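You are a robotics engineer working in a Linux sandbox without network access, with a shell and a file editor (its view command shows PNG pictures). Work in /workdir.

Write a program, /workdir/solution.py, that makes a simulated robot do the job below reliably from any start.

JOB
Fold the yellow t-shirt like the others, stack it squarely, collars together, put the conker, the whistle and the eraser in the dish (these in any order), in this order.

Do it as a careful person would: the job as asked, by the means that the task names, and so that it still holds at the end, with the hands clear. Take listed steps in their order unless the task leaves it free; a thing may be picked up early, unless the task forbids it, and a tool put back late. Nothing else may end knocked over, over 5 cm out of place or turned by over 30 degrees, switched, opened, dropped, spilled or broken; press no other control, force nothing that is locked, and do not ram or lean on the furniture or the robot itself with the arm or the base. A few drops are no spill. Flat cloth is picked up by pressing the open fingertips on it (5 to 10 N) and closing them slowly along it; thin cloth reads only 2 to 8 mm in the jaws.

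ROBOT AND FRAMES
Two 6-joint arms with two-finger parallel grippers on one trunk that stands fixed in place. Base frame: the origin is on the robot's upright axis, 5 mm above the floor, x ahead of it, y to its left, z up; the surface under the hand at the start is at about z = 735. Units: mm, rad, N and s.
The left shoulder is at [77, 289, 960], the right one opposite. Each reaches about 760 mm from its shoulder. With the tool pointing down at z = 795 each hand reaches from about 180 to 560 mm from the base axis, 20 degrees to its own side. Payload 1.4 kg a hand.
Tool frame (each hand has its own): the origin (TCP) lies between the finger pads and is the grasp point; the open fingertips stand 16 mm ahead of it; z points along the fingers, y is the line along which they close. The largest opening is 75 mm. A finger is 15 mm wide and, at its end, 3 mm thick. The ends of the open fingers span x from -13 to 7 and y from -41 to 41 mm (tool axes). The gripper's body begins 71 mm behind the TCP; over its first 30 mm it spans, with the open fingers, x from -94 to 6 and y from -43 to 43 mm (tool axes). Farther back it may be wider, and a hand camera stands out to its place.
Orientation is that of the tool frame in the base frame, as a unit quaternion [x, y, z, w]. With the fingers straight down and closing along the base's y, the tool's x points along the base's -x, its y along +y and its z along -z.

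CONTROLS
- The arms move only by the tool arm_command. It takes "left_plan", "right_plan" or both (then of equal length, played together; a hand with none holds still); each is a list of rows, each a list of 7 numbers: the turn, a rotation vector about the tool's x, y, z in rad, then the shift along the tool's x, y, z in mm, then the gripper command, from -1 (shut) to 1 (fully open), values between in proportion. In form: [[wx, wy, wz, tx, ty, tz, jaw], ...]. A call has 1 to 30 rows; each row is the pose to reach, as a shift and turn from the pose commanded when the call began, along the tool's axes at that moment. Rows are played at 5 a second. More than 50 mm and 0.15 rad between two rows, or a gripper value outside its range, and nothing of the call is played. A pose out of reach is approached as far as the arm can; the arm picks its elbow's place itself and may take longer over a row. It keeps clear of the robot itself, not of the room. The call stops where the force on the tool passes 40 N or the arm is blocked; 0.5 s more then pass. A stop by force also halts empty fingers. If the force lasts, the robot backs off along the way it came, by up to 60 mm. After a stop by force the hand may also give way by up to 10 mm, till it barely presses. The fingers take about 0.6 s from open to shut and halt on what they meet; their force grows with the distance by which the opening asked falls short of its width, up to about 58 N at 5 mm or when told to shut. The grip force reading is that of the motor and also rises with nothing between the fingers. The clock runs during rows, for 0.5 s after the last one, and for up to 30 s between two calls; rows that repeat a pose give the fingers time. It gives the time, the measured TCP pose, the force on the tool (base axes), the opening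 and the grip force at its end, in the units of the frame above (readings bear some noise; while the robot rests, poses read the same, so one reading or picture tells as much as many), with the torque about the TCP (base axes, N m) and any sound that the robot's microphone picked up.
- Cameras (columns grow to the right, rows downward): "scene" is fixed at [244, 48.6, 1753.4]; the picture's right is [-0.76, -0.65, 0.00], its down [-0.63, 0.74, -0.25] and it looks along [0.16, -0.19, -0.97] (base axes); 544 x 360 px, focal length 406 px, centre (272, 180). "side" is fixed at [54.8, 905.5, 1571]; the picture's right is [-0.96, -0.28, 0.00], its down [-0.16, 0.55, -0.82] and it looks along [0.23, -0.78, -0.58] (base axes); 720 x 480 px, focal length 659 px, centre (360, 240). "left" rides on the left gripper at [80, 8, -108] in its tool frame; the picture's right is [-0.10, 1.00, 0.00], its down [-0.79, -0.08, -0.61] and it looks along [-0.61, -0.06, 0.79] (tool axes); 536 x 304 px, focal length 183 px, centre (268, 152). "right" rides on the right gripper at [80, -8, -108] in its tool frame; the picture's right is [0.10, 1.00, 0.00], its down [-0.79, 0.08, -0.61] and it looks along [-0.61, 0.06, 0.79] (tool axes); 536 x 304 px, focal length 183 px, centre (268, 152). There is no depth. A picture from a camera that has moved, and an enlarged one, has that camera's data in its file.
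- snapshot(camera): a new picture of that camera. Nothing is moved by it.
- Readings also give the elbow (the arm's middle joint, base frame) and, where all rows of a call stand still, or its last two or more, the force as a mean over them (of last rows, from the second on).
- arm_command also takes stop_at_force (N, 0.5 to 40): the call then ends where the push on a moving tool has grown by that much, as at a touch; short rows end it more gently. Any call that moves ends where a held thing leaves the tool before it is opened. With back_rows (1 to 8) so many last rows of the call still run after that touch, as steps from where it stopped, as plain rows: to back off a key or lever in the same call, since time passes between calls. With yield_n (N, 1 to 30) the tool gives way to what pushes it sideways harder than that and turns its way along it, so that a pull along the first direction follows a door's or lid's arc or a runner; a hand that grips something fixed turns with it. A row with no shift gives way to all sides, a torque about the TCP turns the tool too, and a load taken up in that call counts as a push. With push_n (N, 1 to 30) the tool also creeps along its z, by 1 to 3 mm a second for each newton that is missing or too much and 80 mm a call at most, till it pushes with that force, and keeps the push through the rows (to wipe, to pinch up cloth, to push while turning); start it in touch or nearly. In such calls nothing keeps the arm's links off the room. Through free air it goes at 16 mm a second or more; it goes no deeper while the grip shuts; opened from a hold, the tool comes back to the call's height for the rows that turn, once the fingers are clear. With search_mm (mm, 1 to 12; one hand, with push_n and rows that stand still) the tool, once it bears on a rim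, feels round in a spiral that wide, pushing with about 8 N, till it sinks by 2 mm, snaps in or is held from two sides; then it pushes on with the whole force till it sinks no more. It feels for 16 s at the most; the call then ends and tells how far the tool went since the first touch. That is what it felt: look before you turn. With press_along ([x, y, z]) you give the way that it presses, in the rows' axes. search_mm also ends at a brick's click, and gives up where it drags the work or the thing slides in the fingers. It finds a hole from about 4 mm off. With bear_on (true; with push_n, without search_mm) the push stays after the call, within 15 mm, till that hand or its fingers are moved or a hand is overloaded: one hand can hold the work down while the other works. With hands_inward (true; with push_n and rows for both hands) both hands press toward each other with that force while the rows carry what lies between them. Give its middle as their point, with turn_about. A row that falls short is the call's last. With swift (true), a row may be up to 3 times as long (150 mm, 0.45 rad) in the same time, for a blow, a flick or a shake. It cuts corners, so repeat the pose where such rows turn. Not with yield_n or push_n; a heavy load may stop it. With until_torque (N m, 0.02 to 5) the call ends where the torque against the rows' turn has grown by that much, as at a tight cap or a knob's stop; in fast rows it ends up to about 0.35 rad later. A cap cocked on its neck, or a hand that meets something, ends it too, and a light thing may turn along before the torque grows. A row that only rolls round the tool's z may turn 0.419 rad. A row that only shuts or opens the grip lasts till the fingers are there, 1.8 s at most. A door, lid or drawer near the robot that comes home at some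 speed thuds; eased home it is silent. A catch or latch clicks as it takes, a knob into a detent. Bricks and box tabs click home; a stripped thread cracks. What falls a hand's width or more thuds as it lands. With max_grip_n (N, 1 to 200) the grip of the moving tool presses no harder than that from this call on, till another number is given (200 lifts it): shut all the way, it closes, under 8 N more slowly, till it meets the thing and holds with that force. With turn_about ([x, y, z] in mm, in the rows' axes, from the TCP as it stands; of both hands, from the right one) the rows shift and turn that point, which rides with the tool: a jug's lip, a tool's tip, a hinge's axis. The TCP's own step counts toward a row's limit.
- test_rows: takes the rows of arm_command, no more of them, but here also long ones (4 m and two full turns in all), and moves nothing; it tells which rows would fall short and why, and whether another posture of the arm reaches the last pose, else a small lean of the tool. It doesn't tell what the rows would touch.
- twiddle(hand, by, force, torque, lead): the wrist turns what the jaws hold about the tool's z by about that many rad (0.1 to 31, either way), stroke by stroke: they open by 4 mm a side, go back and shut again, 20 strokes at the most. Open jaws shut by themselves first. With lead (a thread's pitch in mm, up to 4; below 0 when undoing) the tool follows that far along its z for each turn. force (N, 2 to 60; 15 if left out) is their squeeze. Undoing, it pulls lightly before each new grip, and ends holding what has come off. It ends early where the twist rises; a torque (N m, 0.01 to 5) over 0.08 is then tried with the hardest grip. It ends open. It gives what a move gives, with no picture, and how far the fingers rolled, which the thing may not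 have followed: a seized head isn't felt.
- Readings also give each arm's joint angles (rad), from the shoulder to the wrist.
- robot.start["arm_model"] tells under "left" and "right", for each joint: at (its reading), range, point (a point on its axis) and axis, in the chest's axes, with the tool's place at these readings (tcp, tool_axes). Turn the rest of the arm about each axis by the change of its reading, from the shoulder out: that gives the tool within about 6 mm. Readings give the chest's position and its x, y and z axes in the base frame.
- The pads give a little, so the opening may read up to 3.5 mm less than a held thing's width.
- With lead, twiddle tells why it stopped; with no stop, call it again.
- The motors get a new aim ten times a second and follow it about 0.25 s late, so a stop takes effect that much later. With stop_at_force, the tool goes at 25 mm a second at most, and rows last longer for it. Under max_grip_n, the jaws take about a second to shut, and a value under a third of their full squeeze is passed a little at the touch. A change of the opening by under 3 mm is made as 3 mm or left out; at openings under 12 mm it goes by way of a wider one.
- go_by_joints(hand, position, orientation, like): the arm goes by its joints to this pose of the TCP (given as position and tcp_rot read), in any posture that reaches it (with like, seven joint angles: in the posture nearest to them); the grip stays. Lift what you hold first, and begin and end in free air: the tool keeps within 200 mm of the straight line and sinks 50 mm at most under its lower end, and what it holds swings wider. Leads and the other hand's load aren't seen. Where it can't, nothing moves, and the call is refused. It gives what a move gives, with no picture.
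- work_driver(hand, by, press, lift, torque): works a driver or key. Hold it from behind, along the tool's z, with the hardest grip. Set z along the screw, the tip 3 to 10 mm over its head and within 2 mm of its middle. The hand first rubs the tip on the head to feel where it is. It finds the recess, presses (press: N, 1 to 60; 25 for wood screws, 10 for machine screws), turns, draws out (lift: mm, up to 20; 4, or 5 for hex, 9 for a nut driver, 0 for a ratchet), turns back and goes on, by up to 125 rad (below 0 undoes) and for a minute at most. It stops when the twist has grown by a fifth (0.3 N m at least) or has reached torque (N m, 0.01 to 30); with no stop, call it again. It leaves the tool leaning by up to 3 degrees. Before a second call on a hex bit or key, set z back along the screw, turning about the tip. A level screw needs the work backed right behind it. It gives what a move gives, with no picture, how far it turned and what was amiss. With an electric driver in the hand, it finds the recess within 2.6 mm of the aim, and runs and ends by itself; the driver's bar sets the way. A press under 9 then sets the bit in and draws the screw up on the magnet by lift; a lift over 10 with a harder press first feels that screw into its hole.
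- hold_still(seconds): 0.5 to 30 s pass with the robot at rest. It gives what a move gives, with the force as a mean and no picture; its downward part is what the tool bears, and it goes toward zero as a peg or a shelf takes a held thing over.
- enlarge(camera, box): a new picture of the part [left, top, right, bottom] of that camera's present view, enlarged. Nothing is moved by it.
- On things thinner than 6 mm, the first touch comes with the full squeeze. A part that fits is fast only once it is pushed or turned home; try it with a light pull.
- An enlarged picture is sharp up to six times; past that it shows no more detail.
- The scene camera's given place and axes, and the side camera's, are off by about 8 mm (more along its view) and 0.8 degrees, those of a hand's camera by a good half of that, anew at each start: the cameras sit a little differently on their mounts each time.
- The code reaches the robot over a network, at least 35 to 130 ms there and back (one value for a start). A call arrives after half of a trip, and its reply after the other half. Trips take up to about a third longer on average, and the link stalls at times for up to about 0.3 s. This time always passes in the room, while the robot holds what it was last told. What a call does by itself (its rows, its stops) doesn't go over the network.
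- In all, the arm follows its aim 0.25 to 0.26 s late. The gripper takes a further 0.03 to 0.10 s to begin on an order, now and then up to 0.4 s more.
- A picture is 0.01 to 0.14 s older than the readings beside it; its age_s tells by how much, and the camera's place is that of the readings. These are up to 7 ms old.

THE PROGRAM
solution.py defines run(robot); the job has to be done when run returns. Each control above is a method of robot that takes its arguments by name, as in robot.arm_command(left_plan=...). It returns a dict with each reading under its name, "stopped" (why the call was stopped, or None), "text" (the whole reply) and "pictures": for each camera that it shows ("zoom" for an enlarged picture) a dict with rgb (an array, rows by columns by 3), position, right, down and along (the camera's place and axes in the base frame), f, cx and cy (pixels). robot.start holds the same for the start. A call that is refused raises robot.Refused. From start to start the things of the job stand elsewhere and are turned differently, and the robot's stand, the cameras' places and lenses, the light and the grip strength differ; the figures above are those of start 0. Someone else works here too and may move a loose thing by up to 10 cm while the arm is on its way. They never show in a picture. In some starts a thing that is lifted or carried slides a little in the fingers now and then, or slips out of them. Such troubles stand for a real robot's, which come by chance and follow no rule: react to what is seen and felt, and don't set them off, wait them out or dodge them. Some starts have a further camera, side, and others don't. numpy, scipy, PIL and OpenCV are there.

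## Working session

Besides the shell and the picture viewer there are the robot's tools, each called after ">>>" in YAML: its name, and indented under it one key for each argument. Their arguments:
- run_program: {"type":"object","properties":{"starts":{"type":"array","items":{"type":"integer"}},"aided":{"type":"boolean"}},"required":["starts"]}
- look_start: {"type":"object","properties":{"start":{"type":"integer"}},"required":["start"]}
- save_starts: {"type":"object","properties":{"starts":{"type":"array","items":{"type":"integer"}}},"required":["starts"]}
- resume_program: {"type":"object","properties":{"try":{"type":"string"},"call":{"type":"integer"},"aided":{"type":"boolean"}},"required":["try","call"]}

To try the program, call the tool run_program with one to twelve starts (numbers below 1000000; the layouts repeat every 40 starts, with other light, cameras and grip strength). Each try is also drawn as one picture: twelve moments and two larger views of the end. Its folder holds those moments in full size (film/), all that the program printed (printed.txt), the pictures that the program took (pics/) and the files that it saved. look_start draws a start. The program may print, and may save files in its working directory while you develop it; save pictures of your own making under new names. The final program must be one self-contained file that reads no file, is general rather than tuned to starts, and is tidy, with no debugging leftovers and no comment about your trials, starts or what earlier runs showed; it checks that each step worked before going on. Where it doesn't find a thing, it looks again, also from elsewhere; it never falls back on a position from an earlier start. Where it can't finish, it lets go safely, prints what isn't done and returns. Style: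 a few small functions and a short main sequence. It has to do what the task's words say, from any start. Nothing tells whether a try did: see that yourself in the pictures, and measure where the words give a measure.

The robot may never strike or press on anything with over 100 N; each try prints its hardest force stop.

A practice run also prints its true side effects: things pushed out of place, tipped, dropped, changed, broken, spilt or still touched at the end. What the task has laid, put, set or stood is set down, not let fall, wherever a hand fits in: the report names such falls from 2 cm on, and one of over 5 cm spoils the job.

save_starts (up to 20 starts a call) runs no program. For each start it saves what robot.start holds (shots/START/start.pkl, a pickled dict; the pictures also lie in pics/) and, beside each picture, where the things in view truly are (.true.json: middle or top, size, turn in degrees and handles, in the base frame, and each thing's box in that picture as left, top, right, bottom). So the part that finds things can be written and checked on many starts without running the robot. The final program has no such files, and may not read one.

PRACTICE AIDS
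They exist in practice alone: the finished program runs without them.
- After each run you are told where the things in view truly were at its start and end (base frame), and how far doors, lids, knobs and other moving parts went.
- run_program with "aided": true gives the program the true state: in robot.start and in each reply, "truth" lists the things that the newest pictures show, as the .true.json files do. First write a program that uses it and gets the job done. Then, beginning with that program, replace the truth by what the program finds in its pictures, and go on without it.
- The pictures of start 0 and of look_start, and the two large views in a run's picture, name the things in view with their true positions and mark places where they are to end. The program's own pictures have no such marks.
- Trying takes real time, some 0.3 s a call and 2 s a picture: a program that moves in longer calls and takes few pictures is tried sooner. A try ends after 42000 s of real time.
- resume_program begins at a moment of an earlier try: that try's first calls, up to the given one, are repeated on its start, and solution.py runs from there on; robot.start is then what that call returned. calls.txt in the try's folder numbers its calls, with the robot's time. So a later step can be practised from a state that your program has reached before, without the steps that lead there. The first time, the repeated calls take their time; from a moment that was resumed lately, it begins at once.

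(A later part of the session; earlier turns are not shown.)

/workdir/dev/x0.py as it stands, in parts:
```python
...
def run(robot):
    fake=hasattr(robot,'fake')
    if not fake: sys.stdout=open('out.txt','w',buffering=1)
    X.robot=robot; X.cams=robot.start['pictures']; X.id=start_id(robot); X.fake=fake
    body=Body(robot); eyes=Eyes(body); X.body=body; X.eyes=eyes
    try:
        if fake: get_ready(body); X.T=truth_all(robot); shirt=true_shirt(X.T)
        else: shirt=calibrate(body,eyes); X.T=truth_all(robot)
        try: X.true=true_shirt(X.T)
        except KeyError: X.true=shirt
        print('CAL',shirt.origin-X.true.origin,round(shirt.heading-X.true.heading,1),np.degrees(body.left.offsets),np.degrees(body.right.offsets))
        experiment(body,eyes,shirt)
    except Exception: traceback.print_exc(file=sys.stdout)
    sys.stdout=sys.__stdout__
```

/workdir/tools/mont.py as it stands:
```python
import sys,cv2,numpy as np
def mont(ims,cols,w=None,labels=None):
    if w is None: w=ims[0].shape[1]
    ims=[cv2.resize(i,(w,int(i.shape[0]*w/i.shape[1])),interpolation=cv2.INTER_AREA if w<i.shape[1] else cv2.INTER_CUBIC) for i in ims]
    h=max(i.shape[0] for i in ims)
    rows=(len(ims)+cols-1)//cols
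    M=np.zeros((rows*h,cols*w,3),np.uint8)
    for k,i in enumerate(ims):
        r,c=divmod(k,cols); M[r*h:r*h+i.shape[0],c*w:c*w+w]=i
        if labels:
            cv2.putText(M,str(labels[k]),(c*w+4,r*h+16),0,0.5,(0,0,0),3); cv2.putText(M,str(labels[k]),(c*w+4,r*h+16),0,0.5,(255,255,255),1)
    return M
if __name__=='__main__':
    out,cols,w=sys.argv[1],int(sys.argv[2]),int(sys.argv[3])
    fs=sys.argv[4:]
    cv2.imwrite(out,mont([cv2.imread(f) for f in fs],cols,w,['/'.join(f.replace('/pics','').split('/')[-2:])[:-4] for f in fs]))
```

>>> run_program:
  starts: [209,249,329,289,89,449,169,369,129,409,9,49]
  aided: true

```text
start 209: the program ran to its end; ended at 52 s after 38 calls; force stops 0; side effects: none; picture: runs/008_start209/film.png
truly, at the start (base frame, mm): yellow t-shirt middle [470.0, 291.0, 732.0], its own corners (two of the hem, then the upper outer ends) [[252.0, 475.0, 732.0], [226.0, 143.0, 732.0], [564.0, 31.0, 733.0], [604.0, 534.0, 733.0]], the middle of its top edge [672.0, 275.0, 732.0], 100% lying open; conker middle [294.0, -64.0, 742.0], turned 30.0 degrees; finds dish top [290.0, -250.0, 734.0], turned 77.0 degrees; whistle middle [286.0, -1.0, 739.0], turned 174.0 degrees; eraser middle [355.0, 2.0, 738.0], turned -32.0 degrees; folded green t-shirt middle [509.0, -185.0, 782.0], turned -91.0 degrees; dish middle [290.0, -250.0, 744.0], turned 77.0 degrees; folded white t-shirt middle [514.0, -192.0, 761.0], turned -90.0 degrees; folded blue t-shirt middle [518.0, -188.0, 740.0], turned -92.0 degrees
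truly, at the end (base frame, mm): yellow t-shirt middle [487.0, 141.0, 738.0], its own corners (two of the hem, then the upper outer ends) [[256.0, 167.0, 732.0], [290.0, 33.0, 732.0], [606.0, 192.0, 737.0], [589.0, 59.0, 731.0]], the middle of its top edge [685.0, 154.0, 732.0], 49% lying open; conker middle [294.0, -64.0, 742.0], turned 30.0 degrees; finds dish top [290.0, -250.0, 734.0], turned 77.0 degrees; whistle middle [286.0, -1.0, 739.0], turned 174.0 degrees; eraser middle [355.0, 2.0, 738.0], turned -32.0 degrees
CAL [0. 0. 0.] 0.0 [0. 0. 0. 0. 0. 0.] [0. 0. 0. 0. 0. 0.]
{'F': 8, 'gin': 30, 'gout': 15, 'meet': 25, 'bank': 3, 'rh': 85, 'bH': -94, 'gS': 50, 'aS': 405, 'bS': -94, 'lh': -10, 'zt': 345, 'zr': 178, 'end': -70, 'TR': 43, 'TL': 43, 'sp': 110}
tilts 43 43
PINCH 0 {'left': (2.1, [-6.2, -2.9, -4.5]), 'right': (3.1, [-4.6, 9.0, 9.6])}
PINCH 1 {'left': (1.8, [-5.2, 0.3, -5.7])}
PINCH 2 {'left': (1.8, [-6.8, 2.1, -7.6])}
   gaps 1.8 3.1 err [-1.7 -0.7 -8.1] [ 2.5 -2.1 -3.8]
   gaps 1.8 3.1 err [-2.6  2.1 -3.9] [ 2.6 -2.1 -2.9]
   gaps 1.8 3.1 err [-2.1 -0.2 -3.1] [ 3.1 -0.9  0.5]
   gaps 1.8 3.1 err [-0.7  1.1  0.2] [2.7 5.4 6.4]
SHIRT end corners [[-21, -89, 2], [23, -220, 2], [326, -37, 7], [319, -171, 1]] neck [408. -68.   2.] top 30 open 0.49

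start 249: the program ran to its end; ended at 66 s after 38 calls; force stops 0; side effects: none; picture: runs/008_start249/film.png
truly, at the start (base frame, mm): yellow t-shirt middle [470.0, 291.0, 745.0], its own corners (two of the hem, then the upper outer ends) [[252.0, 475.0, 745.0], [226.0, 143.0, 745.0], [564.0, 31.0, 746.0], [604.0, 534.0, 746.0]], the middle of its top edge [672.0, 275.0, 745.0], 100% lying open; conker middle [294.0, -64.0, 755.0], turned 30.0 degrees; finds dish top [290.0, -250.0, 747.0], turned 77.0 degrees; whistle middle [286.0, -1.0, 752.0], turned 174.0 degrees; eraser middle [355.0, 2.0, 751.0], turned -32.0 degrees; dish middle [290.0, -250.0, 757.0], turned 77.0 degrees; folded green t-shirt middle [509.0, -185.0, 795.0], turned -91.0 degrees; folded white t-shirt middle [514.0, -192.0, 774.0], turned -90.0 degrees; folded blue t-shirt middle [518.0, -188.0, 753.0], turned -92.0 degrees
truly, at the end (base frame, mm): yellow t-shirt middle [332.0, 157.0, 759.0], its own corners (two of the hem, then the upper outer ends) [[295.0, 139.0, 750.0], [251.0, 36.0, 753.0], [377.0, 11.0, 767.0], [313.0, 337.0, 745.0]], the middle of its top edge [464.0, 118.0, 745.0], 37% lying open; conker middle [294.0, -64.0, 755.0], turned 30.0 degrees; finds dish top [290.0, -250.0, 747.0], turned 77.0 degrees; whistle middle [286.0, -1.0, 752.0], turned 174.0 degrees; eraser middle [355.0, 2.0, 751.0], turned -32.0 degrees
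CAL [0. 0. 0.] 0.0 [0. 0. 0. 0. 0. 0.] [0. 0. 0. 0. 0. 0.]
{'F': 8, 'gin': 40, 'gout': 10, 'meet': 25, 'bank': 3, 'rh': 85, 'bH': -80, 'gS': 50, 'aS': 405, 'bS': -94, 'lh': -10, 'zt': 345, 'zr': 178, 'end': -70, 'TR': 43, 'TL': 43, 'sp': 110}
tilts 43 43
PINCH 0 {'left': (1.8, [-5.1, -4.3, -4.1]), 'right': (3.1, [-1.0, 8.8, 10.7])}
PINCH 1 {'left': (0.0, [-4.4, -1.1, -6.0])}
PINCH 2 {'left': (0.0, [-12.9, -13.3, -7.9])}
   gaps 0.0 3.1 err [-0.1  0.5  4.4] [ 0.1 -1.9 -6.9]
   gaps 0.0 3.1 err [-1.1  1.7 -4.7] [-0.1 -1.1 -2.2]
   gaps 0.0 3.1 err [ 0.  -1.1  1.1] [ 1.9 -1.1 -0.9]
   gaps 0.0 3.1 err [-1.1 -0.9  2.1] [3.1 7.3 6.8]
SHIRT end corners [[20, -114, 7], [-16, -220, 10], [112, -235, 24], [22, 85, 2]] neck [ 190. -121.    2.] top 77 open 0.37

start 329: the program ran to its end; ended at 57 s after 40 calls; force stops 0; side effects: none; picture: runs/008_start329/film.png
truly, at the start (base frame, mm): yellow t-shirt middle [470.0, 291.0, 734.0], its own corners (two of the hem, then the upper outer ends) [[251.0, 475.0, 733.0], [226.0, 143.0, 733.0], [564.0, 31.0, 734.0], [603.0, 534.0, 734.0]], the middle of its top edge [672.0, 276.0, 733.0], 100% lying open; conker middle [294.0, -64.0, 743.0], turned 30.0 degrees; finds dish top [290.0, -250.0, 735.0], turned 77.0 degrees; whistle middle [286.0, -1.0, 740.0], turned 174.0 degrees; eraser middle [355.0, 2.0, 739.0], turned -31.0 degrees; dish middle [290.0, -250.0, 745.0], turned 77.0 degrees; folded green t-shirt middle [509.0, -185.0, 783.0], turned -91.0 degrees; folded white t-shirt middle [514.0, -191.0, 762.0], turned -90.0 degrees; folded blue t-shirt middle [518.0, -187.0, 741.0], turned -92.0 degrees
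truly, at the end (base frame, mm): yellow t-shirt middle [502.0, 145.0, 741.0], its own corners (two of the hem, then the upper outer ends) [[297.0, 116.0, 733.0], [288.0, 104.0, 733.0], [617.0, 184.0, 750.0], [592.0, 97.0, 732.0]], the middle of its top edge [686.0, 169.0, 733.0], 48% lying open; conker middle [294.0, -64.0, 743.0], turned 30.0 degrees; finds dish top [290.0, -250.0, 735.0], turned 77.0 degrees; whistle middle [286.0, -1.0, 740.0], turned 174.0 degrees; eraser middle [355.0, 2.0, 739.0], turned -31.0 degrees
CAL [0. 0. 0.] 0.0 [0. 0. 0. 0. 0. 0.] [0. 0. 0. 0. 0. 0.]
{'F': 8, 'gin': 40, 'gout': -5, 'meet': 22, 'bank': 0, 'rh': 85, 'bH': -80, 'gS': 50, 'aS': 405, 'bS': -94, 'lh': -10, 'zt': 345, 'zr': 178, 'end': -70, 'TR': 43, 'TL': 43, 'sp': 110}
tilts 43 43
PINCH 0 {'left': (2.1, [-5.0, -0.7, -3.9]), 'right': (2.1, [3.8, 6.2, 10.9])}
PINCH 1 {'left': (2.1, [-4.0, -3.1, -5.6]), 'right': (1.8, [3.7, 4.1, 7.8])}
PINCH 2 {'left': (2.7, [-8.3, -5.3, -7.1]), 'right': (1.8, [4.0, 3.7, 8.3])}
   gaps 2.7 1.8 err [-0.4 -1.3 -6.9] [ 7.1 -2.1 -0.7]
   gaps 2.7 1.8 err [-3.7  0.5 -8.4] [ 6.3 -2.3  0. ]
   gaps 2.7 1.8 err [-4.7 -0.3 -5.1] [ 5.3 -2.  -0.9]
   gaps 2.7 1.8 err [-2.7  2.5  0.3] [6.1 5.8 6.8]
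SHIRT end corners [[24, -137, 2], [16, -149, 2], [338, -44, 19], [320, -133, 1]] neck [408. -54.   2.] top 31 open 0.48

start 289: the program ran to its end; ended at 26 s after 14 calls; force stops 1, the hardest at 40 N; side effects: child tee is still touched; picture: runs/008_start289/film.png
truly, at the start (base frame, mm): yellow t-shirt middle [470.0, 291.0, 741.0], its own corners (two of the hem, then the upper outer ends) [[251.0, 475.0, 740.0], [226.0, 143.0, 741.0], [564.0, 31.0, 741.0], [603.0, 534.0, 741.0]], the middle of its top edge [672.0, 276.0, 740.0], 100% lying open; conker middle [294.0, -64.0, 750.0], turned 30.0 degrees; finds dish top [290.0, -250.0, 742.0], turned 77.0 degrees; whistle middle [286.0, -1.0, 747.0], turned 174.0 degrees; eraser middle [355.0, 2.0, 746.0], turned -31.0 degrees; dish middle [290.0, -250.0, 752.0], turned 77.0 degrees; folded green t-shirt middle [509.0, -185.0, 790.0], turned -91.0 degrees; folded white t-shirt middle [514.0, -191.0, 769.0], turned -90.0 degrees; folded blue t-shirt middle [518.0, -187.0, 748.0], turned -92.0 degrees
truly, at the end (base frame, mm): yellow t-shirt middle [497.0, 247.0, 741.0], its own corners (two of the hem, then the upper outer ends) [[276.0, 415.0, 740.0], [271.0, 130.0, 751.0], [586.0, -3.0, 740.0], [629.0, 487.0, 741.0]], the middle of its top edge [695.0, 228.0, 740.0], 98% lying open; conker middle [294.0, -64.0, 750.0], turned 30.0 degrees; finds dish top [290.0, -250.0, 742.0], turned 77.0 degrees; whistle middle [286.0, -1.0, 747.0], turned 174.0 degrees; eraser middle [355.0, 2.0, 746.0], turned -31.0 degrees; folding card middle [801.0, -112.0, 871.0], turned -90.0 degrees; folded blue t-shirt middle [518.0, -187.0, 748.0], turned -92.0 degrees; folded green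 t-shirt middle [509.0, -185.0, 790.0], turned -91.0 degrees; folded white t-shirt middle [514.0, -191.0, 769.0], turned -90.0 degrees; dish middle [290.0, -250.0, 752.0], turned 77.0 degrees
CAL [0. 0. 0.] 0.0 [0. 0. 0. 0. 0. 0.] [0. 0. 0. 0. 0. 0.]
{'F': 8, 'gin': 45, 'gout': 5, 'meet': 20, 'bank': 0, 'rh': 72, 'bH': -80, 'gS': 50, 'aS': 405, 'bS': -94, 'lh': -10, 'zt': 345, 'zr': 178, 'end': -70, 'TR': 43, 'TL': 43, 'sp': 110}
tilts 43 43
PINCH 0 {'left': (1.9, [-5.0, -4.4, -4.3]), 'right': (2.9, [6.2, 2.8, 10.6])}
Traceback (most recent call last):
  File "solution.py", line 626, in run
    experiment(body,eyes,shirt)
    ~~~~~~~~~~^^^^^^^^^^^^^^^^^
  File "solution.py", line 660, in experiment
    grab(body,F,{'left':(Pose(S,tool_axes(hl,tl),gS),S),'right':(Pose(H+c*((gin-gout)/2-meet),banked(tool_axes(hr,tr),-bank),gin+gout),H)})
    ~~~~^^^^^^^^^^^^^^^^^^^^^^^^^^^^^^^^^^^^^^^^^^^^^^^^^^^^^^^^^^^^^^^^^^^^^^^^^^^^^^^^^^^^^^^^^^^^^^^^^^^^^^^^^^^^^^^^^^^^^^^^^^^^^^^^^^^
  File "solution.py", line 641, in grab
    pinch(body,F+3*k,**todo)
    ~~~~~^^^^^^^^^^^^^^^^^^^
  File "solution.py", line 563, in pinch
    body.glide(80, **{hand: [pose._replace(tip=pose.tip + 3 * UP), pose._replace(press=force)] for hand, (pose, _) in grips.items()})
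    ~~~~~~~~~~^^^^^^^^^^^^^^^^^^^^^^^^^^^^^^^^^^^^^^^^^^^^^^^^^^^^^^^^^^^^^^^^^^^^^^^^^^^^^^^^^^^^^^^^^^^^^^^^^^^^^^^^^^^^^^^^^^^^^^^
  File "solution.py", line 197, in glide
    self.play(steps)
    ~~~~~~~~~^^^^^^^
  File "solution.py", line 223, in play
    self.send(arms, [own[first:first + 30] for own in commands])
    ~~~~~~~~~^^^^^^^^^^^^^^^^^^^^^^^^^^^^^^^^^^^^^^^^^^^^^^^^^^^
  File "solution.py", line 234, in send
    raise Trouble(f"a move ended early: {fault}")
<run_path>.Trouble: a move ended early: stopped in row 5 (left hand): the force on the tool passed its limit at 40 N (the readings are from after the stop); the commanded pose is now the measured one

start 89: the program ran to its end; ended at 62 s after 38 calls; force stops 0; side effects: none; picture: runs/008_start89/film.png
truly, at the start (base frame, mm): yellow t-shirt middle [470.0, 291.0, 740.0], its own corners (two of the hem, then the upper outer ends) [[252.0, 475.0, 739.0], [226.0, 143.0, 740.0], [564.0, 31.0, 741.0], [604.0, 534.0, 741.0]], the middle of its top edge [672.0, 275.0, 739.0], 100% lying open; conker middle [294.0, -64.0, 750.0], turned 30.0 degrees; finds dish top [290.0, -250.0, 742.0], turned 77.0 degrees; whistle middle [286.0, -1.0, 747.0], turned 174.0 degrees; eraser middle [355.0, 2.0, 746.0], turned -32.0 degrees; folded green t-shirt middle [509.0, -185.0, 790.0], turned -91.0 degrees; dish middle [290.0, -250.0, 752.0], turned 77.0 degrees; folded white t-shirt middle [514.0, -192.0, 768.0], turned -90.0 degrees; folded blue t-shirt middle [518.0, -188.0, 748.0], turned -92.0 degrees
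truly, at the end (base frame, mm): yellow t-shirt middle [491.0, 139.0, 745.0], its own corners (two of the hem, then the upper outer ends) [[271.0, 105.0, 739.0], [282.0, 27.0, 739.0], [603.0, 189.0, 745.0], [602.0, 90.0, 739.0]], the middle of its top edge [694.0, 166.0, 741.0], 49% lying open; conker middle [294.0, -64.0, 750.0], turned 30.0 degrees; finds dish top [290.0, -250.0, 742.0], turned 77.0 degrees; whistle middle [286.0, -1.0, 747.0], turned 174.0 degrees; eraser middle [355.0, 2.0, 746.0], turned -32.0 degrees
truly, parts that move: lever nutcracker lever turns from 0 (shut) to 100 (open) degrees: -0 at the start, -0 to -0 on the way, -0 at the end
CAL [0. 0. 0.] 0.0 [0. 0. 0. 0. 0. 0.] [0. 0. 0. 0. 0. 0.]
{'F': 8, 'gin': 22, 'gout': 15, 'meet': 18, 'bank': 6, 'rh': 85, 'bH': -94, 'gS': 40, 'aS': 405, 'bS': -94, 'lh': -10, 'zt': 345, 'zr': 178, 'end': -70, 'TR': 43, 'TL': 43, 'sp': 110}
tilts 43 43
PINCH 0 {'left': (0.0, [-5.2, -2.1, -4.5]), 'right': (3.6, [-1.5, 6.2, 9.9])}
PINCH 1 {'left': (1.8, [-5.4, -1.9, -5.9])}
PINCH 2 {'left': (2.0, [-7.1, -2.5, -7.4])}
   gaps 2.0 3.4 err [-1.3 -0.3 -7.6] [ 2.8 -1.  -0.9]
   gaps 2.0 3.4 err [-4.4  0.7 -6.8] [ 1.4 -1.6 -2.6]
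   gaps 2.0 3.4 err [-3.2 -0.5 -3.7] [ 3.5 -1.3 -2.2]
   gaps 2.0 3.2 err [-1.9  0.8 -0.3] [3.7 4.5 4.9]
SHIRT end corners [[-1, -150, 1], [16, -226, 1], [323, -40, 7], [330, -139, 1]] neck [416. -56.   3.] top 26 open 0.49

start 449: the program ran to its end; ended at 20 s after 14 calls; force stops 1, the hardest at 40 N; side effects: child tee is still touched; picture: runs/008_start449/film.png
truly, at the start (base frame, mm): yellow t-shirt middle [470.0, 291.0, 748.0], its own corners (two of the hem, then the upper outer ends) [[251.0, 475.0, 747.0], [226.0, 143.0, 748.0], [564.0, 31.0, 748.0], [603.0, 534.0, 748.0]], the middle of its top edge [672.0, 276.0, 747.0], 100% lying open; conker middle [294.0, -64.0, 757.0], turned 30.0 degrees; finds dish top [290.0, -250.0, 749.0], turned 77.0 degrees; whistle middle [286.0, -1.0, 754.0], turned 174.0 degrees; eraser middle [355.0, 2.0, 753.0], turned -31.0 degrees; dish middle [290.0, -250.0, 759.0], turned 77.0 degrees; folded green t-shirt middle [509.0, -185.0, 797.0], turned -91.0 degrees; folded white t-shirt middle [514.0, -191.0, 776.0], turned -90.0 degrees; folded blue t-shirt middle [518.0, -187.0, 755.0], turned -92.0 degrees
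truly, at the end (base frame, mm): yellow t-shirt middle [488.0, 246.0, 748.0], its own corners (two of the hem, then the upper outer ends) [[278.0, 430.0, 747.0], [258.0, 139.0, 750.0], [561.0, -10.0, 747.0], [636.0, 478.0, 748.0]], the middle of its top edge [682.0, 215.0, 747.0], 98% lying open; conker middle [294.0, -64.0, 757.0], turned 30.0 degrees; finds dish top [290.0, -250.0, 749.0], turned 77.0 degrees; whistle middle [286.0, -1.0, 754.0], turned 174.0 degrees; eraser middle [355.0, 2.0, 753.0], turned -31.0 degrees; folding card middle [801.0, -112.0, 878.0], turned -90.0 degrees; folded blue t-shirt middle [518.0, -187.0, 755.0], turned -92.0 degrees; folded green t-shirt middle [509.0, -185.0, 797.0], turned -91.0 degrees; folded white t-shirt middle [514.0, -191.0, 776.0], turned -90.0 degrees; dish middle [290.0, -250.0, 759.0], turned 77.0 degrees
CAL [0. 0. 0.] 0.0 [0. 0. 0. 0. 0. 0.] [0. 0. 0. 0. 0. 0.]
{'F': 10, 'gin': 50, 'gout': 5, 'meet': 10, 'bank': 3, 'rh': 85, 'bH': -70, 'gS': 50, 'aS': 405, 'bS': -94, 'lh': -10, 'zt': 345, 'zr': 178, 'end': -70, 'TR': 43, 'TL': 43, 'sp': 110}
tilts 43 43
PINCH 0 {'left': (1.6, [-5.8, -3.6, -4.5]), 'right': (3.2, [9.1, 5.5, 11.0])}
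Traceback (most recent call last):
  File "solution.py", line 626, in run
    experiment(body,eyes,shirt)
    ~~~~~~~~~~^^^^^^^^^^^^^^^^^
  File "solution.py", line 660, in experiment
    grab(body,F,{'left':(Pose(S,tool_axes(hl,tl),gS),S),'right':(Pose(H+c*((gin-gout)/2-meet),banked(tool_axes(hr,tr),-bank),gin+gout),H)})
    ~~~~^^^^^^^^^^^^^^^^^^^^^^^^^^^^^^^^^^^^^^^^^^^^^^^^^^^^^^^^^^^^^^^^^^^^^^^^^^^^^^^^^^^^^^^^^^^^^^^^^^^^^^^^^^^^^^^^^^^^^^^^^^^^^^^^^^^
  File "solution.py", line 641, in grab
    pinch(body,F+3*k,**todo)
    ~~~~~^^^^^^^^^^^^^^^^^^^
  File "solution.py", line 563, in pinch
    body.glide(80, **{hand: [pose._replace(tip=pose.tip + 3 * UP), pose._replace(press=force)] for hand, (pose, _) in grips.items()})
    ~~~~~~~~~~^^^^^^^^^^^^^^^^^^^^^^^^^^^^^^^^^^^^^^^^^^^^^^^^^^^^^^^^^^^^^^^^^^^^^^^^^^^^^^^^^^^^^^^^^^^^^^^^^^^^^^^^^^^^^^^^^^^^^^^
  File "solution.py", line 197, in glide
    self.play(steps)
    ~~~~~~~~~^^^^^^^
  File "solution.py", line 223, in play
    self.send(arms, [own[first:first + 30] for own in commands])
    ~~~~~~~~~^^^^^^^^^^^^^^^^^^^^^^^^^^^^^^^^^^^^^^^^^^^^^^^^^^^
  File "solution.py", line 234, in send
    raise Trouble(f"a move ended early: {fault}")
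<run_path>.Trouble: a move ended early: stopped in row 5 (left hand): the force on the tool passed its limit at 40 N (the readings are from after the stop); the commanded pose is now the measured one

start 169: the program ran to its end; ended at 63 s after 38 calls; force stops 0; side effects: none; picture: runs/008_start169/film.png
truly, at the start (base frame, mm): yellow t-shirt middle [470.0, 291.0, 747.0], its own corners (two of the hem, then the upper outer ends) [[251.0, 475.0, 747.0], [226.0, 143.0, 747.0], [564.0, 31.0, 748.0], [603.0, 534.0, 748.0]], the middle of its top edge [672.0, 276.0, 747.0], 100% lying open; conker middle [294.0, -64.0, 757.0], turned 30.0 degrees; finds dish top [290.0, -250.0, 749.0], turned 77.0 degrees; whistle middle [286.0, -1.0, 754.0], turned 174.0 degrees; eraser middle [355.0, 2.0, 753.0], turned -31.0 degrees; dish middle [290.0, -250.0, 759.0], turned 77.0 degrees; folded green t-shirt middle [509.0, -185.0, 797.0], turned -91.0 degrees; folded white t-shirt middle [514.0, -191.0, 776.0], turned -90.0 degrees; folded blue t-shirt middle [518.0, -187.0, 755.0], turned -92.0 degrees
truly, at the end (base frame, mm): yellow t-shirt middle [480.0, 147.0, 753.0], its own corners (two of the hem, then the upper outer ends) [[249.0, 194.0, 747.0], [291.0, 40.0, 747.0], [602.0, 196.0, 750.0], [567.0, 90.0, 746.0]], the middle of its top edge [679.0, 163.0, 747.0], 49% lying open; conker middle [294.0, -64.0, 757.0], turned 30.0 degrees; finds dish top [290.0, -250.0, 749.0], turned 77.0 degrees; whistle middle [286.0, -1.0, 754.0], turned 174.0 degrees; eraser middle [355.0, 2.0, 753.0], turned -31.0 degrees
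truly, parts that move: lever nutcracker lever turns from 0 (shut) to 100 (open) degrees: -0 at the start, -0 to -0 on the way, -0 at the end
CAL [0. 0. 0.] 0.0 [0. 0. 0. 0. 0. 0.] [0. 0. 0. 0. 0. 0.]
{'F': 8, 'gin': 40, 'gout': 15, 'meet': 25, 'bank': 3, 'rh': 76, 'bH': -70, 'gS': 35, 'aS': 405, 'bS': -94, 'lh': -10, 'zt': 345, 'zr': 178, 'end': -70, 'TR': 43, 'TL': 43, 'sp': 110}
tilts 43 43
PINCH 0 {'left': (2.5, [-4.9, -2.7, -4.3]), 'right': (5.5, [4.9, 5.8, 10.3])}
PINCH 1 {'left': (2.0, [-4.5, -0.4, -5.9])}
PINCH 2 {'left': (2.8, [-7.3, 0.6, -8.8])}
   gaps 2.7 3.4 err [-3.3  0.  -4.7] [ 2.9 -1.9 -2.5]
   gaps 2.7 3.4 err [-1.8 -1.4 -4.7] [ 3.2 -3.1 -2.8]
   gaps 2.7 3.4 err [-1.4 -1.1 -5.9] [ 4.5 -1.  -2.3]
   gaps 2.7 3.4 err [-2.7  0.7 -2.5] [5.4 3.8 6. ]
SHIRT end corners [[-30, -62, 2], [24, -213, 2], [322, -34, 5], [295, -142, 1]] neck [401. -61.   2.] top 37 open 0.49

start 369: the program ran to its end; ended at 59 s after 38 calls; force stops 0; side effects: none; picture: runs/008_start369/film.png
truly, at the start (base frame, mm): yellow t-shirt middle [470.0, 291.0, 750.0], its own corners (two of the hem, then the upper outer ends) [[252.0, 475.0, 749.0], [226.0, 143.0, 750.0], [564.0, 31.0, 750.0], [604.0, 534.0, 750.0]], the middle of its top edge [672.0, 275.0, 749.0], 100% lying open; conker middle [294.0, -64.0, 760.0], turned 30.0 degrees; finds dish top [290.0, -250.0, 752.0], turned 77.0 degrees; whistle middle [286.0, -1.0, 757.0], turned 174.0 degrees; eraser middle [355.0, 2.0, 756.0], turned -32.0 degrees; dish middle [290.0, -250.0, 762.0], turned 77.0 degrees; folded green t-shirt middle [509.0, -185.0, 800.0], turned -91.0 degrees; folded white t-shirt middle [514.0, -192.0, 778.0], turned -90.0 degrees; folded blue t-shirt middle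 [518.0, -188.0, 758.0], turned -92.0 degrees
truly, at the end (base frame, mm): yellow t-shirt middle [492.0, 139.0, 755.0], its own corners (two of the hem, then the upper outer ends) [[266.0, 127.0, 749.0], [278.0, 28.0, 749.0], [598.0, 189.0, 759.0], [608.0, 76.0, 749.0]], the middle of its top edge [692.0, 159.0, 750.0], 48% lying open; conker middle [294.0, -64.0, 760.0], turned 30.0 degrees; finds dish top [290.0, -250.0, 752.0], turned 77.0 degrees; whistle middle [286.0, -1.0, 757.0], turned 174.0 degrees; eraser middle [355.0, 2.0, 756.0], turned -32.0 degrees
CAL [0. 0. 0.] 0.0 [0. 0. 0. 0. 0. 0.] [0. 0. 0. 0. 0. 0.]
{'F': 5, 'gin': 30, 'gout': 15, 'meet': 25, 'bank': 3, 'rh': 85, 'bH': -94, 'gS': 40, 'aS': 405, 'bS': -94, 'lh': -10, 'zt': 345, 'zr': 178, 'end': -70, 'TR': 43, 'TL': 43, 'sp': 110}
tilts 43 43
PINCH 0 {'left': (1.3, [-3.1, -0.3, -4.3]), 'right': (2.9, [0.2, 8.9, 10.9])}
PINCH 1 {'left': (1.8, [-4.1, -2.0, -4.7])}
PINCH 2 {'left': (2.1, [-5.9, -1.0, -6.3])}
   gaps 2.1 2.9 err [-3.1  1.4 -0.6] [ 3.2 -1.2 -0.2]
   gaps 2.1 2.9 err [-3.8  2.2 -4.3] [ 4.1 -1.6 -1.2]
   gaps 2.1 2.9 err [-3.   0.9 -2.3] [ 3.9 -0.5 -1.6]
   gaps 2.1 2.9 err [-1.9  3.1 -1.4] [4.9 4.6 6.2]
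SHIRT end corners [[-8, -128, 1], [12, -226, 1], [318, -40, 11], [337, -152, 1]] neck [414. -63.   2.] top 27 open 0.48

start 129: the program ran to its end; ended at 39 s after 16 calls; force stops 0; side effects: child tee is still touched; picture: runs/008_start129/film.png
truly, at the start (base frame, mm): yellow t-shirt middle [470.0, 291.0, 734.0], its own corners (two of the hem, then the upper outer ends) [[251.0, 475.0, 734.0], [226.0, 143.0, 734.0], [564.0, 31.0, 735.0], [603.0, 534.0, 735.0]], the middle of its top edge [672.0, 276.0, 734.0], 100% lying open; conker middle [294.0, -64.0, 744.0], turned 30.0 degrees; finds dish top [290.0, -250.0, 736.0], turned 77.0 degrees; whistle middle [286.0, -1.0, 741.0], turned 174.0 degrees; eraser middle [355.0, 2.0, 740.0], turned -31.0 degrees; dish middle [290.0, -250.0, 746.0], turned 77.0 degrees; folded green t-shirt middle [509.0, -185.0, 784.0], turned -91.0 degrees; folded white t-shirt middle [514.0, -191.0, 763.0], turned -90.0 degrees; folded blue t-shirt middle [518.0, -187.0, 742.0], turned -92.0 degrees
truly, at the end (base frame, mm): yellow t-shirt middle [498.0, 251.0, 734.0], its own corners (two of the hem, then the upper outer ends) [[279.0, 429.0, 734.0], [261.0, 119.0, 734.0], [601.0, 3.0, 734.0], [625.0, 491.0, 734.0]], the middle of its top edge [698.0, 234.0, 734.0], 100% lying open; conker middle [294.0, -64.0, 744.0], turned 30.0 degrees; finds dish top [290.0, -250.0, 736.0], turned 77.0 degrees; whistle middle [286.0, -1.0, 741.0], turned 174.0 degrees; eraser middle [355.0, 2.0, 740.0], turned -31.0 degrees; folding card middle [801.0, -112.0, 865.0], turned -90.0 degrees; folded blue t-shirt middle [518.0, -187.0, 742.0], turned -92.0 degrees; folded green t-shirt middle [509.0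, -185.0, 784.0], turned -91.0 degrees; folded white t-shirt middle [514.0, -191.0, 763.0], turned -90.0 degrees; dish middle [290.0, -250.0, 746.0], turned 77.0 degrees
CAL [0. 0. 0.] 0.0 [0. 0. 0. 0. 0. 0.] [0. 0. 0. 0. 0. 0.]
{'F': 8, 'gin': 35, 'gout': 12, 'meet': 12, 'bank': 8, 'rh': 85, 'bH': -80, 'gS': 50, 'aS': 405, 'bS': -94, 'lh': -10, 'zt': 345, 'zr': 178, 'end': -70, 'TR': 43, 'TL': 43, 'sp': 110}
tilts 43 43
PINCH 0 {'left': (1.7, [-5.2, -1.7, -4.1]), 'right': (2.5, [-1.4, 10.4, 11.5])}
Traceback (most recent call last):
  File "solution.py", line 626, in run
    experiment(body,eyes,shirt)
    ~~~~~~~~~~^^^^^^^^^^^^^^^^^
  File "solution.py", line 660, in experiment
    grab(body,F,{'left':(Pose(S,tool_axes(hl,tl),gS),S),'right':(Pose(H+c*((gin-gout)/2-meet),banked(tool_axes(hr,tr),-bank),gin+gout),H)})
    ~~~~^^^^^^^^^^^^^^^^^^^^^^^^^^^^^^^^^^^^^^^^^^^^^^^^^^^^^^^^^^^^^^^^^^^^^^^^^^^^^^^^^^^^^^^^^^^^^^^^^^^^^^^^^^^^^^^^^^^^^^^^^^^^^^^^^^^
  File "solution.py", line 641, in grab
    pinch(body,F+3*k,**todo)
    ~~~~~^^^^^^^^^^^^^^^^^^^
  File "solution.py", line 564, in pinch
    body.glide(**{hand: [Pose(pose.tip + part * (end - pose.tip), pose.axes, pose.jaw * (1 - part), force)
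    ~~~~~~~~~~^^^^^^^^^^^^^^^^^^^^^^^^^^^^^^^^^^^^^^^^^^^^^^^^^^^^^^^^^^^^^^^^^^^^^^^^^^^^^^^^^^^^^^^^^^^^
  File "solution.py", line 197, in glide
    self.play(steps)
    ~~~~~~~~~^^^^^^^
  File "solution.py", line 223, in play
    self.send(arms, [own[first:first + 30] for own in commands])
    ~~~~~~~~~^^^^^^^^^^^^^^^^^^^^^^^^^^^^^^^^^^^^^^^^^^^^^^^^^^^
  File "solution.py", line 234, in send
    raise Trouble(f"a move ended early: {fault}")
<run_path>.Trouble: a move ended early: stopped in row 6 (right hand): the held thing left the tool; the commanded pose is now the measured one

start 409: the program ran to its end; ended at 56 s after 38 calls; force stops 0; side effects: none; picture: runs/008_start409/film.png
truly, at the start (base frame, mm): yellow t-shirt middle [470.0, 291.0, 746.0], its own corners (two of the hem, then the upper outer ends) [[251.0, 475.0, 746.0], [226.0, 143.0, 746.0], [564.0, 31.0, 747.0], [603.0, 534.0, 747.0]], the middle of its top edge [672.0, 276.0, 746.0], 100% lying open; conker middle [294.0, -64.0, 756.0], turned 30.0 degrees; finds dish top [290.0, -250.0, 748.0], turned 77.0 degrees; whistle middle [286.0, -1.0, 753.0], turned 174.0 degrees; eraser middle [355.0, 2.0, 752.0], turned -31.0 degrees; folded green t-shirt middle [509.0, -185.0, 796.0], turned -91.0 degrees; dish middle [290.0, -250.0, 758.0], turned 77.0 degrees; folded white t-shirt middle [514.0, -191.0, 775.0], turned -90.0 degrees; folded blue t-shirt middle [518.0, -187.0, 754.0], turned -92.0 degrees
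truly, at the end (base frame, mm): yellow t-shirt middle [316.0, 143.0, 759.0], its own corners (two of the hem, then the upper outer ends) [[269.0, 106.0, 748.0], [265.0, 60.0, 750.0], [305.0, -6.0, 762.0], [286.0, 309.0, 746.0]], the middle of its top edge [460.0, 113.0, 746.0], 36% lying open; conker middle [294.0, -64.0, 756.0], turned 30.0 degrees; finds dish top [290.0, -250.0, 748.0], turned 77.0 degrees; whistle middle [286.0, -1.0, 753.0], turned 173.0 degrees; eraser middle [355.0, 2.0, 752.0], turned -31.0 degrees
CAL [0. 0. 0.] 0.0 [0. 0. 0. 0. 0. 0.] [0. 0. 0. 0. 0. 0.]
{'F': 11, 'gin': 50, 'gout': 10, 'meet': 20, 'bank': 0, 'rh': 90, 'bH': -80, 'gS': 50, 'aS': 405, 'bS': -94, 'lh': -10, 'zt': 345, 'zr': 178, 'end': -70, 'TR': 43, 'TL': 43, 'sp': 110}
tilts 43 43
PINCH 0 {'left': (1.8, [-6.5, -4.3, -6.5]), 'right': (2.9, [9.3, 3.3, 7.8])}
PINCH 1 {'left': (1.9, [-7.4, 2.0, -7.1])}
PINCH 2 {'left': (0.0, [-12.7, -13.7, -9.6])}
   gaps 0.0 2.9 err [-1.4  0.9  1. ] [-0.4 -1.2 -5.1]
   gaps 0.0 2.9 err [-2.4 -0.2 -4.3] [-0.8  0.1 -1.1]
   gaps 0.0 2.9 err [-2.  -0.5 -0.9] [ 0.5  0.  -2.5]
   gaps 0.0 2.9 err [-1.2 -0.7 -0.6] [-1.8 10.5  9.9]
SHIRT end corners [[-3, -149, 4], [-4, -195, 6], [41, -258, 18], [-2, 55, 2]] neck [ 187. -127.    2.] top 65 open 0.36

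start 9: the program ran to its end; ended at 27 s after 19 calls; force stops 1, the hardest at 40 N; side effects: child tee is still touched; picture: runs/008_start9/film.png
truly, at the start (base frame, mm): yellow t-shirt middle [470.0, 291.0, 736.0], its own corners (two of the hem, then the upper outer ends) [[252.0, 475.0, 735.0], [226.0, 143.0, 736.0], [564.0, 31.0, 736.0], [604.0, 534.0, 736.0]], the middle of its top edge [672.0, 275.0, 735.0], 100% lying open; conker middle [294.0, -64.0, 745.0], turned 30.0 degrees; finds dish top [290.0, -250.0, 737.0], turned 77.0 degrees; whistle middle [286.0, -1.0, 742.0], turned 174.0 degrees; eraser middle [355.0, 2.0, 741.0], turned -32.0 degrees; folded green t-shirt middle [509.0, -185.0, 785.0], turned -91.0 degrees; dish middle [290.0, -250.0, 747.0], turned 77.0 degrees; folded white t-shirt middle [514.0, -192.0, 764.0], turned -90.0 degrees; folded blue t-shirt middle [518.0, -188.0, 743.0], turned -92.0 degrees
truly, at the end (base frame, mm): yellow t-shirt middle [503.0, 243.0, 736.0], its own corners (two of the hem, then the upper outer ends) [[288.0, 420.0, 735.0], [269.0, 126.0, 741.0], [603.0, -12.0, 735.0], [612.0, 487.0, 735.0]], the middle of its top edge [702.0, 235.0, 735.0], 99% lying open; conker middle [294.0, -64.0, 745.0], turned 30.0 degrees; finds dish top [290.0, -250.0, 737.0], turned 77.0 degrees; whistle middle [286.0, -1.0, 742.0], turned 174.0 degrees; eraser middle [355.0, 2.0, 741.0], turned -32.0 degrees; folding card middle [801.0, -112.0, 866.0], turned -90.0 degrees; folded blue t-shirt middle [518.0, -188.0, 743.0], turned -92.0 degrees; folded green t-shirt middle [509.0, -185.0, 785.0], turned -91.0 degrees; folded white t-shirt middle [514.0, -192.0, 764.0], turned -90.0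 degrees; dish middle [290.0, -250.0, 747.0], turned 77.0 degrees
CAL [0. 0. 0.] 0.0 [0. 0. 0. 0. 0. 0.] [0. 0. 0. 0. 0. 0.]
{'F': 12, 'gin': 30, 'gout': 15, 'meet': 25, 'bank': 3, 'rh': 85, 'bH': -80, 'gS': 30, 'aS': 405, 'bS': -94, 'lh': -10, 'zt': 345, 'zr': 178, 'end': -70, 'TR': 43, 'TL': 43, 'sp': 110}
tilts 43 43
PINCH 0 {'left': (0.0, [-6.3, -2.7, -5.5]), 'right': (3.6, [0.5, 3.8, 8.4])}
PINCH 1 {'left': (0.0, [-6.7, -1.2, -7.2])}
Traceback (most recent call last):
  File "solution.py", line 626, in run
    experiment(body,eyes,shirt)
    ~~~~~~~~~~^^^^^^^^^^^^^^^^^
  File "solution.py", line 660, in experiment
    grab(body,F,{'left':(Pose(S,tool_axes(hl,tl),gS),S),'right':(Pose(H+c*((gin-gout)/2-meet),banked(tool_axes(hr,tr),-bank),gin+gout),H)})
    ~~~~^^^^^^^^^^^^^^^^^^^^^^^^^^^^^^^^^^^^^^^^^^^^^^^^^^^^^^^^^^^^^^^^^^^^^^^^^^^^^^^^^^^^^^^^^^^^^^^^^^^^^^^^^^^^^^^^^^^^^^^^^^^^^^^^^^^
  File "solution.py", line 641, in grab
    pinch(body,F+3*k,**todo)
    ~~~~~^^^^^^^^^^^^^^^^^^^
  File "solution.py", line 563, in pinch
    body.glide(80, **{hand: [pose._replace(tip=pose.tip + 3 * UP), pose._replace(press=force)] for hand, (pose, _) in grips.items()})
    ~~~~~~~~~~^^^^^^^^^^^^^^^^^^^^^^^^^^^^^^^^^^^^^^^^^^^^^^^^^^^^^^^^^^^^^^^^^^^^^^^^^^^^^^^^^^^^^^^^^^^^^^^^^^^^^^^^^^^^^^^^^^^^^^^
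  File "solution.py", line 197, in glide
    self.play(steps)
    ~~~~~~~~~^^^^^^^
  File "solution.py", line 223, in play
    self.send(arms, [own[first:first + 30] for own in commands])
    ~~~~~~~~~^^^^^^^^^^^^^^^^^^^^^^^^^^^^^^^^^^^^^^^^^^^^^^^^^^^
  File "solution.py", line 234, in send
    raise Trouble(f"a move ended early: {fault}")
<run_path>.Trouble: a move ended early: stopped in row 5 (left hand): the force on the tool passed its limit at 40 N (the readings are from after the stop); the commanded pose is now the measured one

start 49: the program ran to its end; ended at 61 s after 38 calls; force stops 0; side effects: none; picture: runs/008_start49/film.png
truly, at the start (base frame, mm): yellow t-shirt middle [470.0, 291.0, 748.0], its own corners (two of the hem, then the upper outer ends) [[252.0, 475.0, 748.0], [226.0, 143.0, 748.0], [564.0, 31.0, 749.0], [604.0, 534.0, 749.0]], the middle of its top edge [672.0, 275.0, 748.0], 100% lying open; conker middle [294.0, -64.0, 758.0], turned 30.0 degrees; finds dish top [290.0, -250.0, 750.0], turned 77.0 degrees; whistle middle [286.0, -1.0, 755.0], turned 174.0 degrees; eraser middle [355.0, 2.0, 754.0], turned -32.0 degrees; folded green t-shirt middle [509.0, -185.0, 798.0], turned -91.0 degrees; dish middle [290.0, -250.0, 760.0], turned 77.0 degrees; folded white t-shirt middle [514.0, -192.0, 777.0], turned -90.0 degrees; folded blue t-shirt middle [518.0, -188.0, 756.0], turned -92.0 degrees
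truly, at the end (base frame, mm): yellow t-shirt middle [490.0, 154.0, 754.0], its own corners (two of the hem, then the upper outer ends) [[274.0, 210.0, 748.0], [290.0, 23.0, 748.0], [588.0, 205.0, 755.0], [602.0, 88.0, 747.0]], the middle of its top edge [681.0, 121.0, 748.0], 52% lying open; conker middle [294.0, -64.0, 758.0], turned 30.0 degrees; finds dish top [290.0, -250.0, 750.0], turned 77.0 degrees; whistle middle [286.0, -1.0, 755.0], turned 174.0 degrees; eraser middle [355.0, 2.0, 754.0], turned -32.0 degrees
CAL [0. 0. 0.] 0.0 [0. 0. 0. 0. 0. 0.] [0. 0. 0. 0. 0. 0.]
{'F': 8, 'gin': 55, 'gout': 20, 'meet': 30, 'bank': 3, 'rh': 85, 'bH': -70, 'gS': 60, 'aS': 405, 'bS': -94, 'lh': -10, 'zt': 345, 'zr': 178, 'end': -70, 'TR': 43, 'TL': 43, 'sp': 110}
tilts 43 43
PINCH 0 {'left': (2.2, [-4.7, -3.2, -4.1]), 'right': (5.0, [9.1, 5.2, 10.9])}
PINCH 1 {'left': (0.0, [-5.9, -2.3, -5.5])}
PINCH 2 {'left': (3.1, [-6.6, -2.5, -7.4])}
   gaps 2.9 4.9 err [-2.7  0.3 -1.6] [ 4.9 -0.9 -0.1]
   gaps 2.9 4.9 err [-4.   0.1 -6.8] [ 4.  -2.5 -2.3]
   gaps 2.9 4.9 err [-5.4  0.3 -4.6] [ 4.4 -0.7 -1.2]
   gaps 2.9 4.9 err [-3.4 -0.  -1.7] [4.3 4.3 5.6]
SHIRT end corners [[-7, -45, 2], [24, -230, 2], [307, -25, 9], [330, -141, 1]] neck [ 406. -102.    2.] top 27 open 0.52
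```

```bash
cd /workdir && sed -i "s/fake=hasattr(robot,'fake')/fake=type(robot).__name__=='Fake'/" dev/x0.py && python3 tools/mont.py view/a.png 4 480 runs/008_start209/x_{1top,2turn,3low,5end}_side.png runs/008_start{329,89,169,369,49}/x_5end_scene.png runs/008_start209/x_{pinch0,1top,3low}_right.png runs/008_start49/x_{pinch0,1top,3low}_right.png runs/008_start209/x_pinch0_left.png
```

```text
(no output)
```

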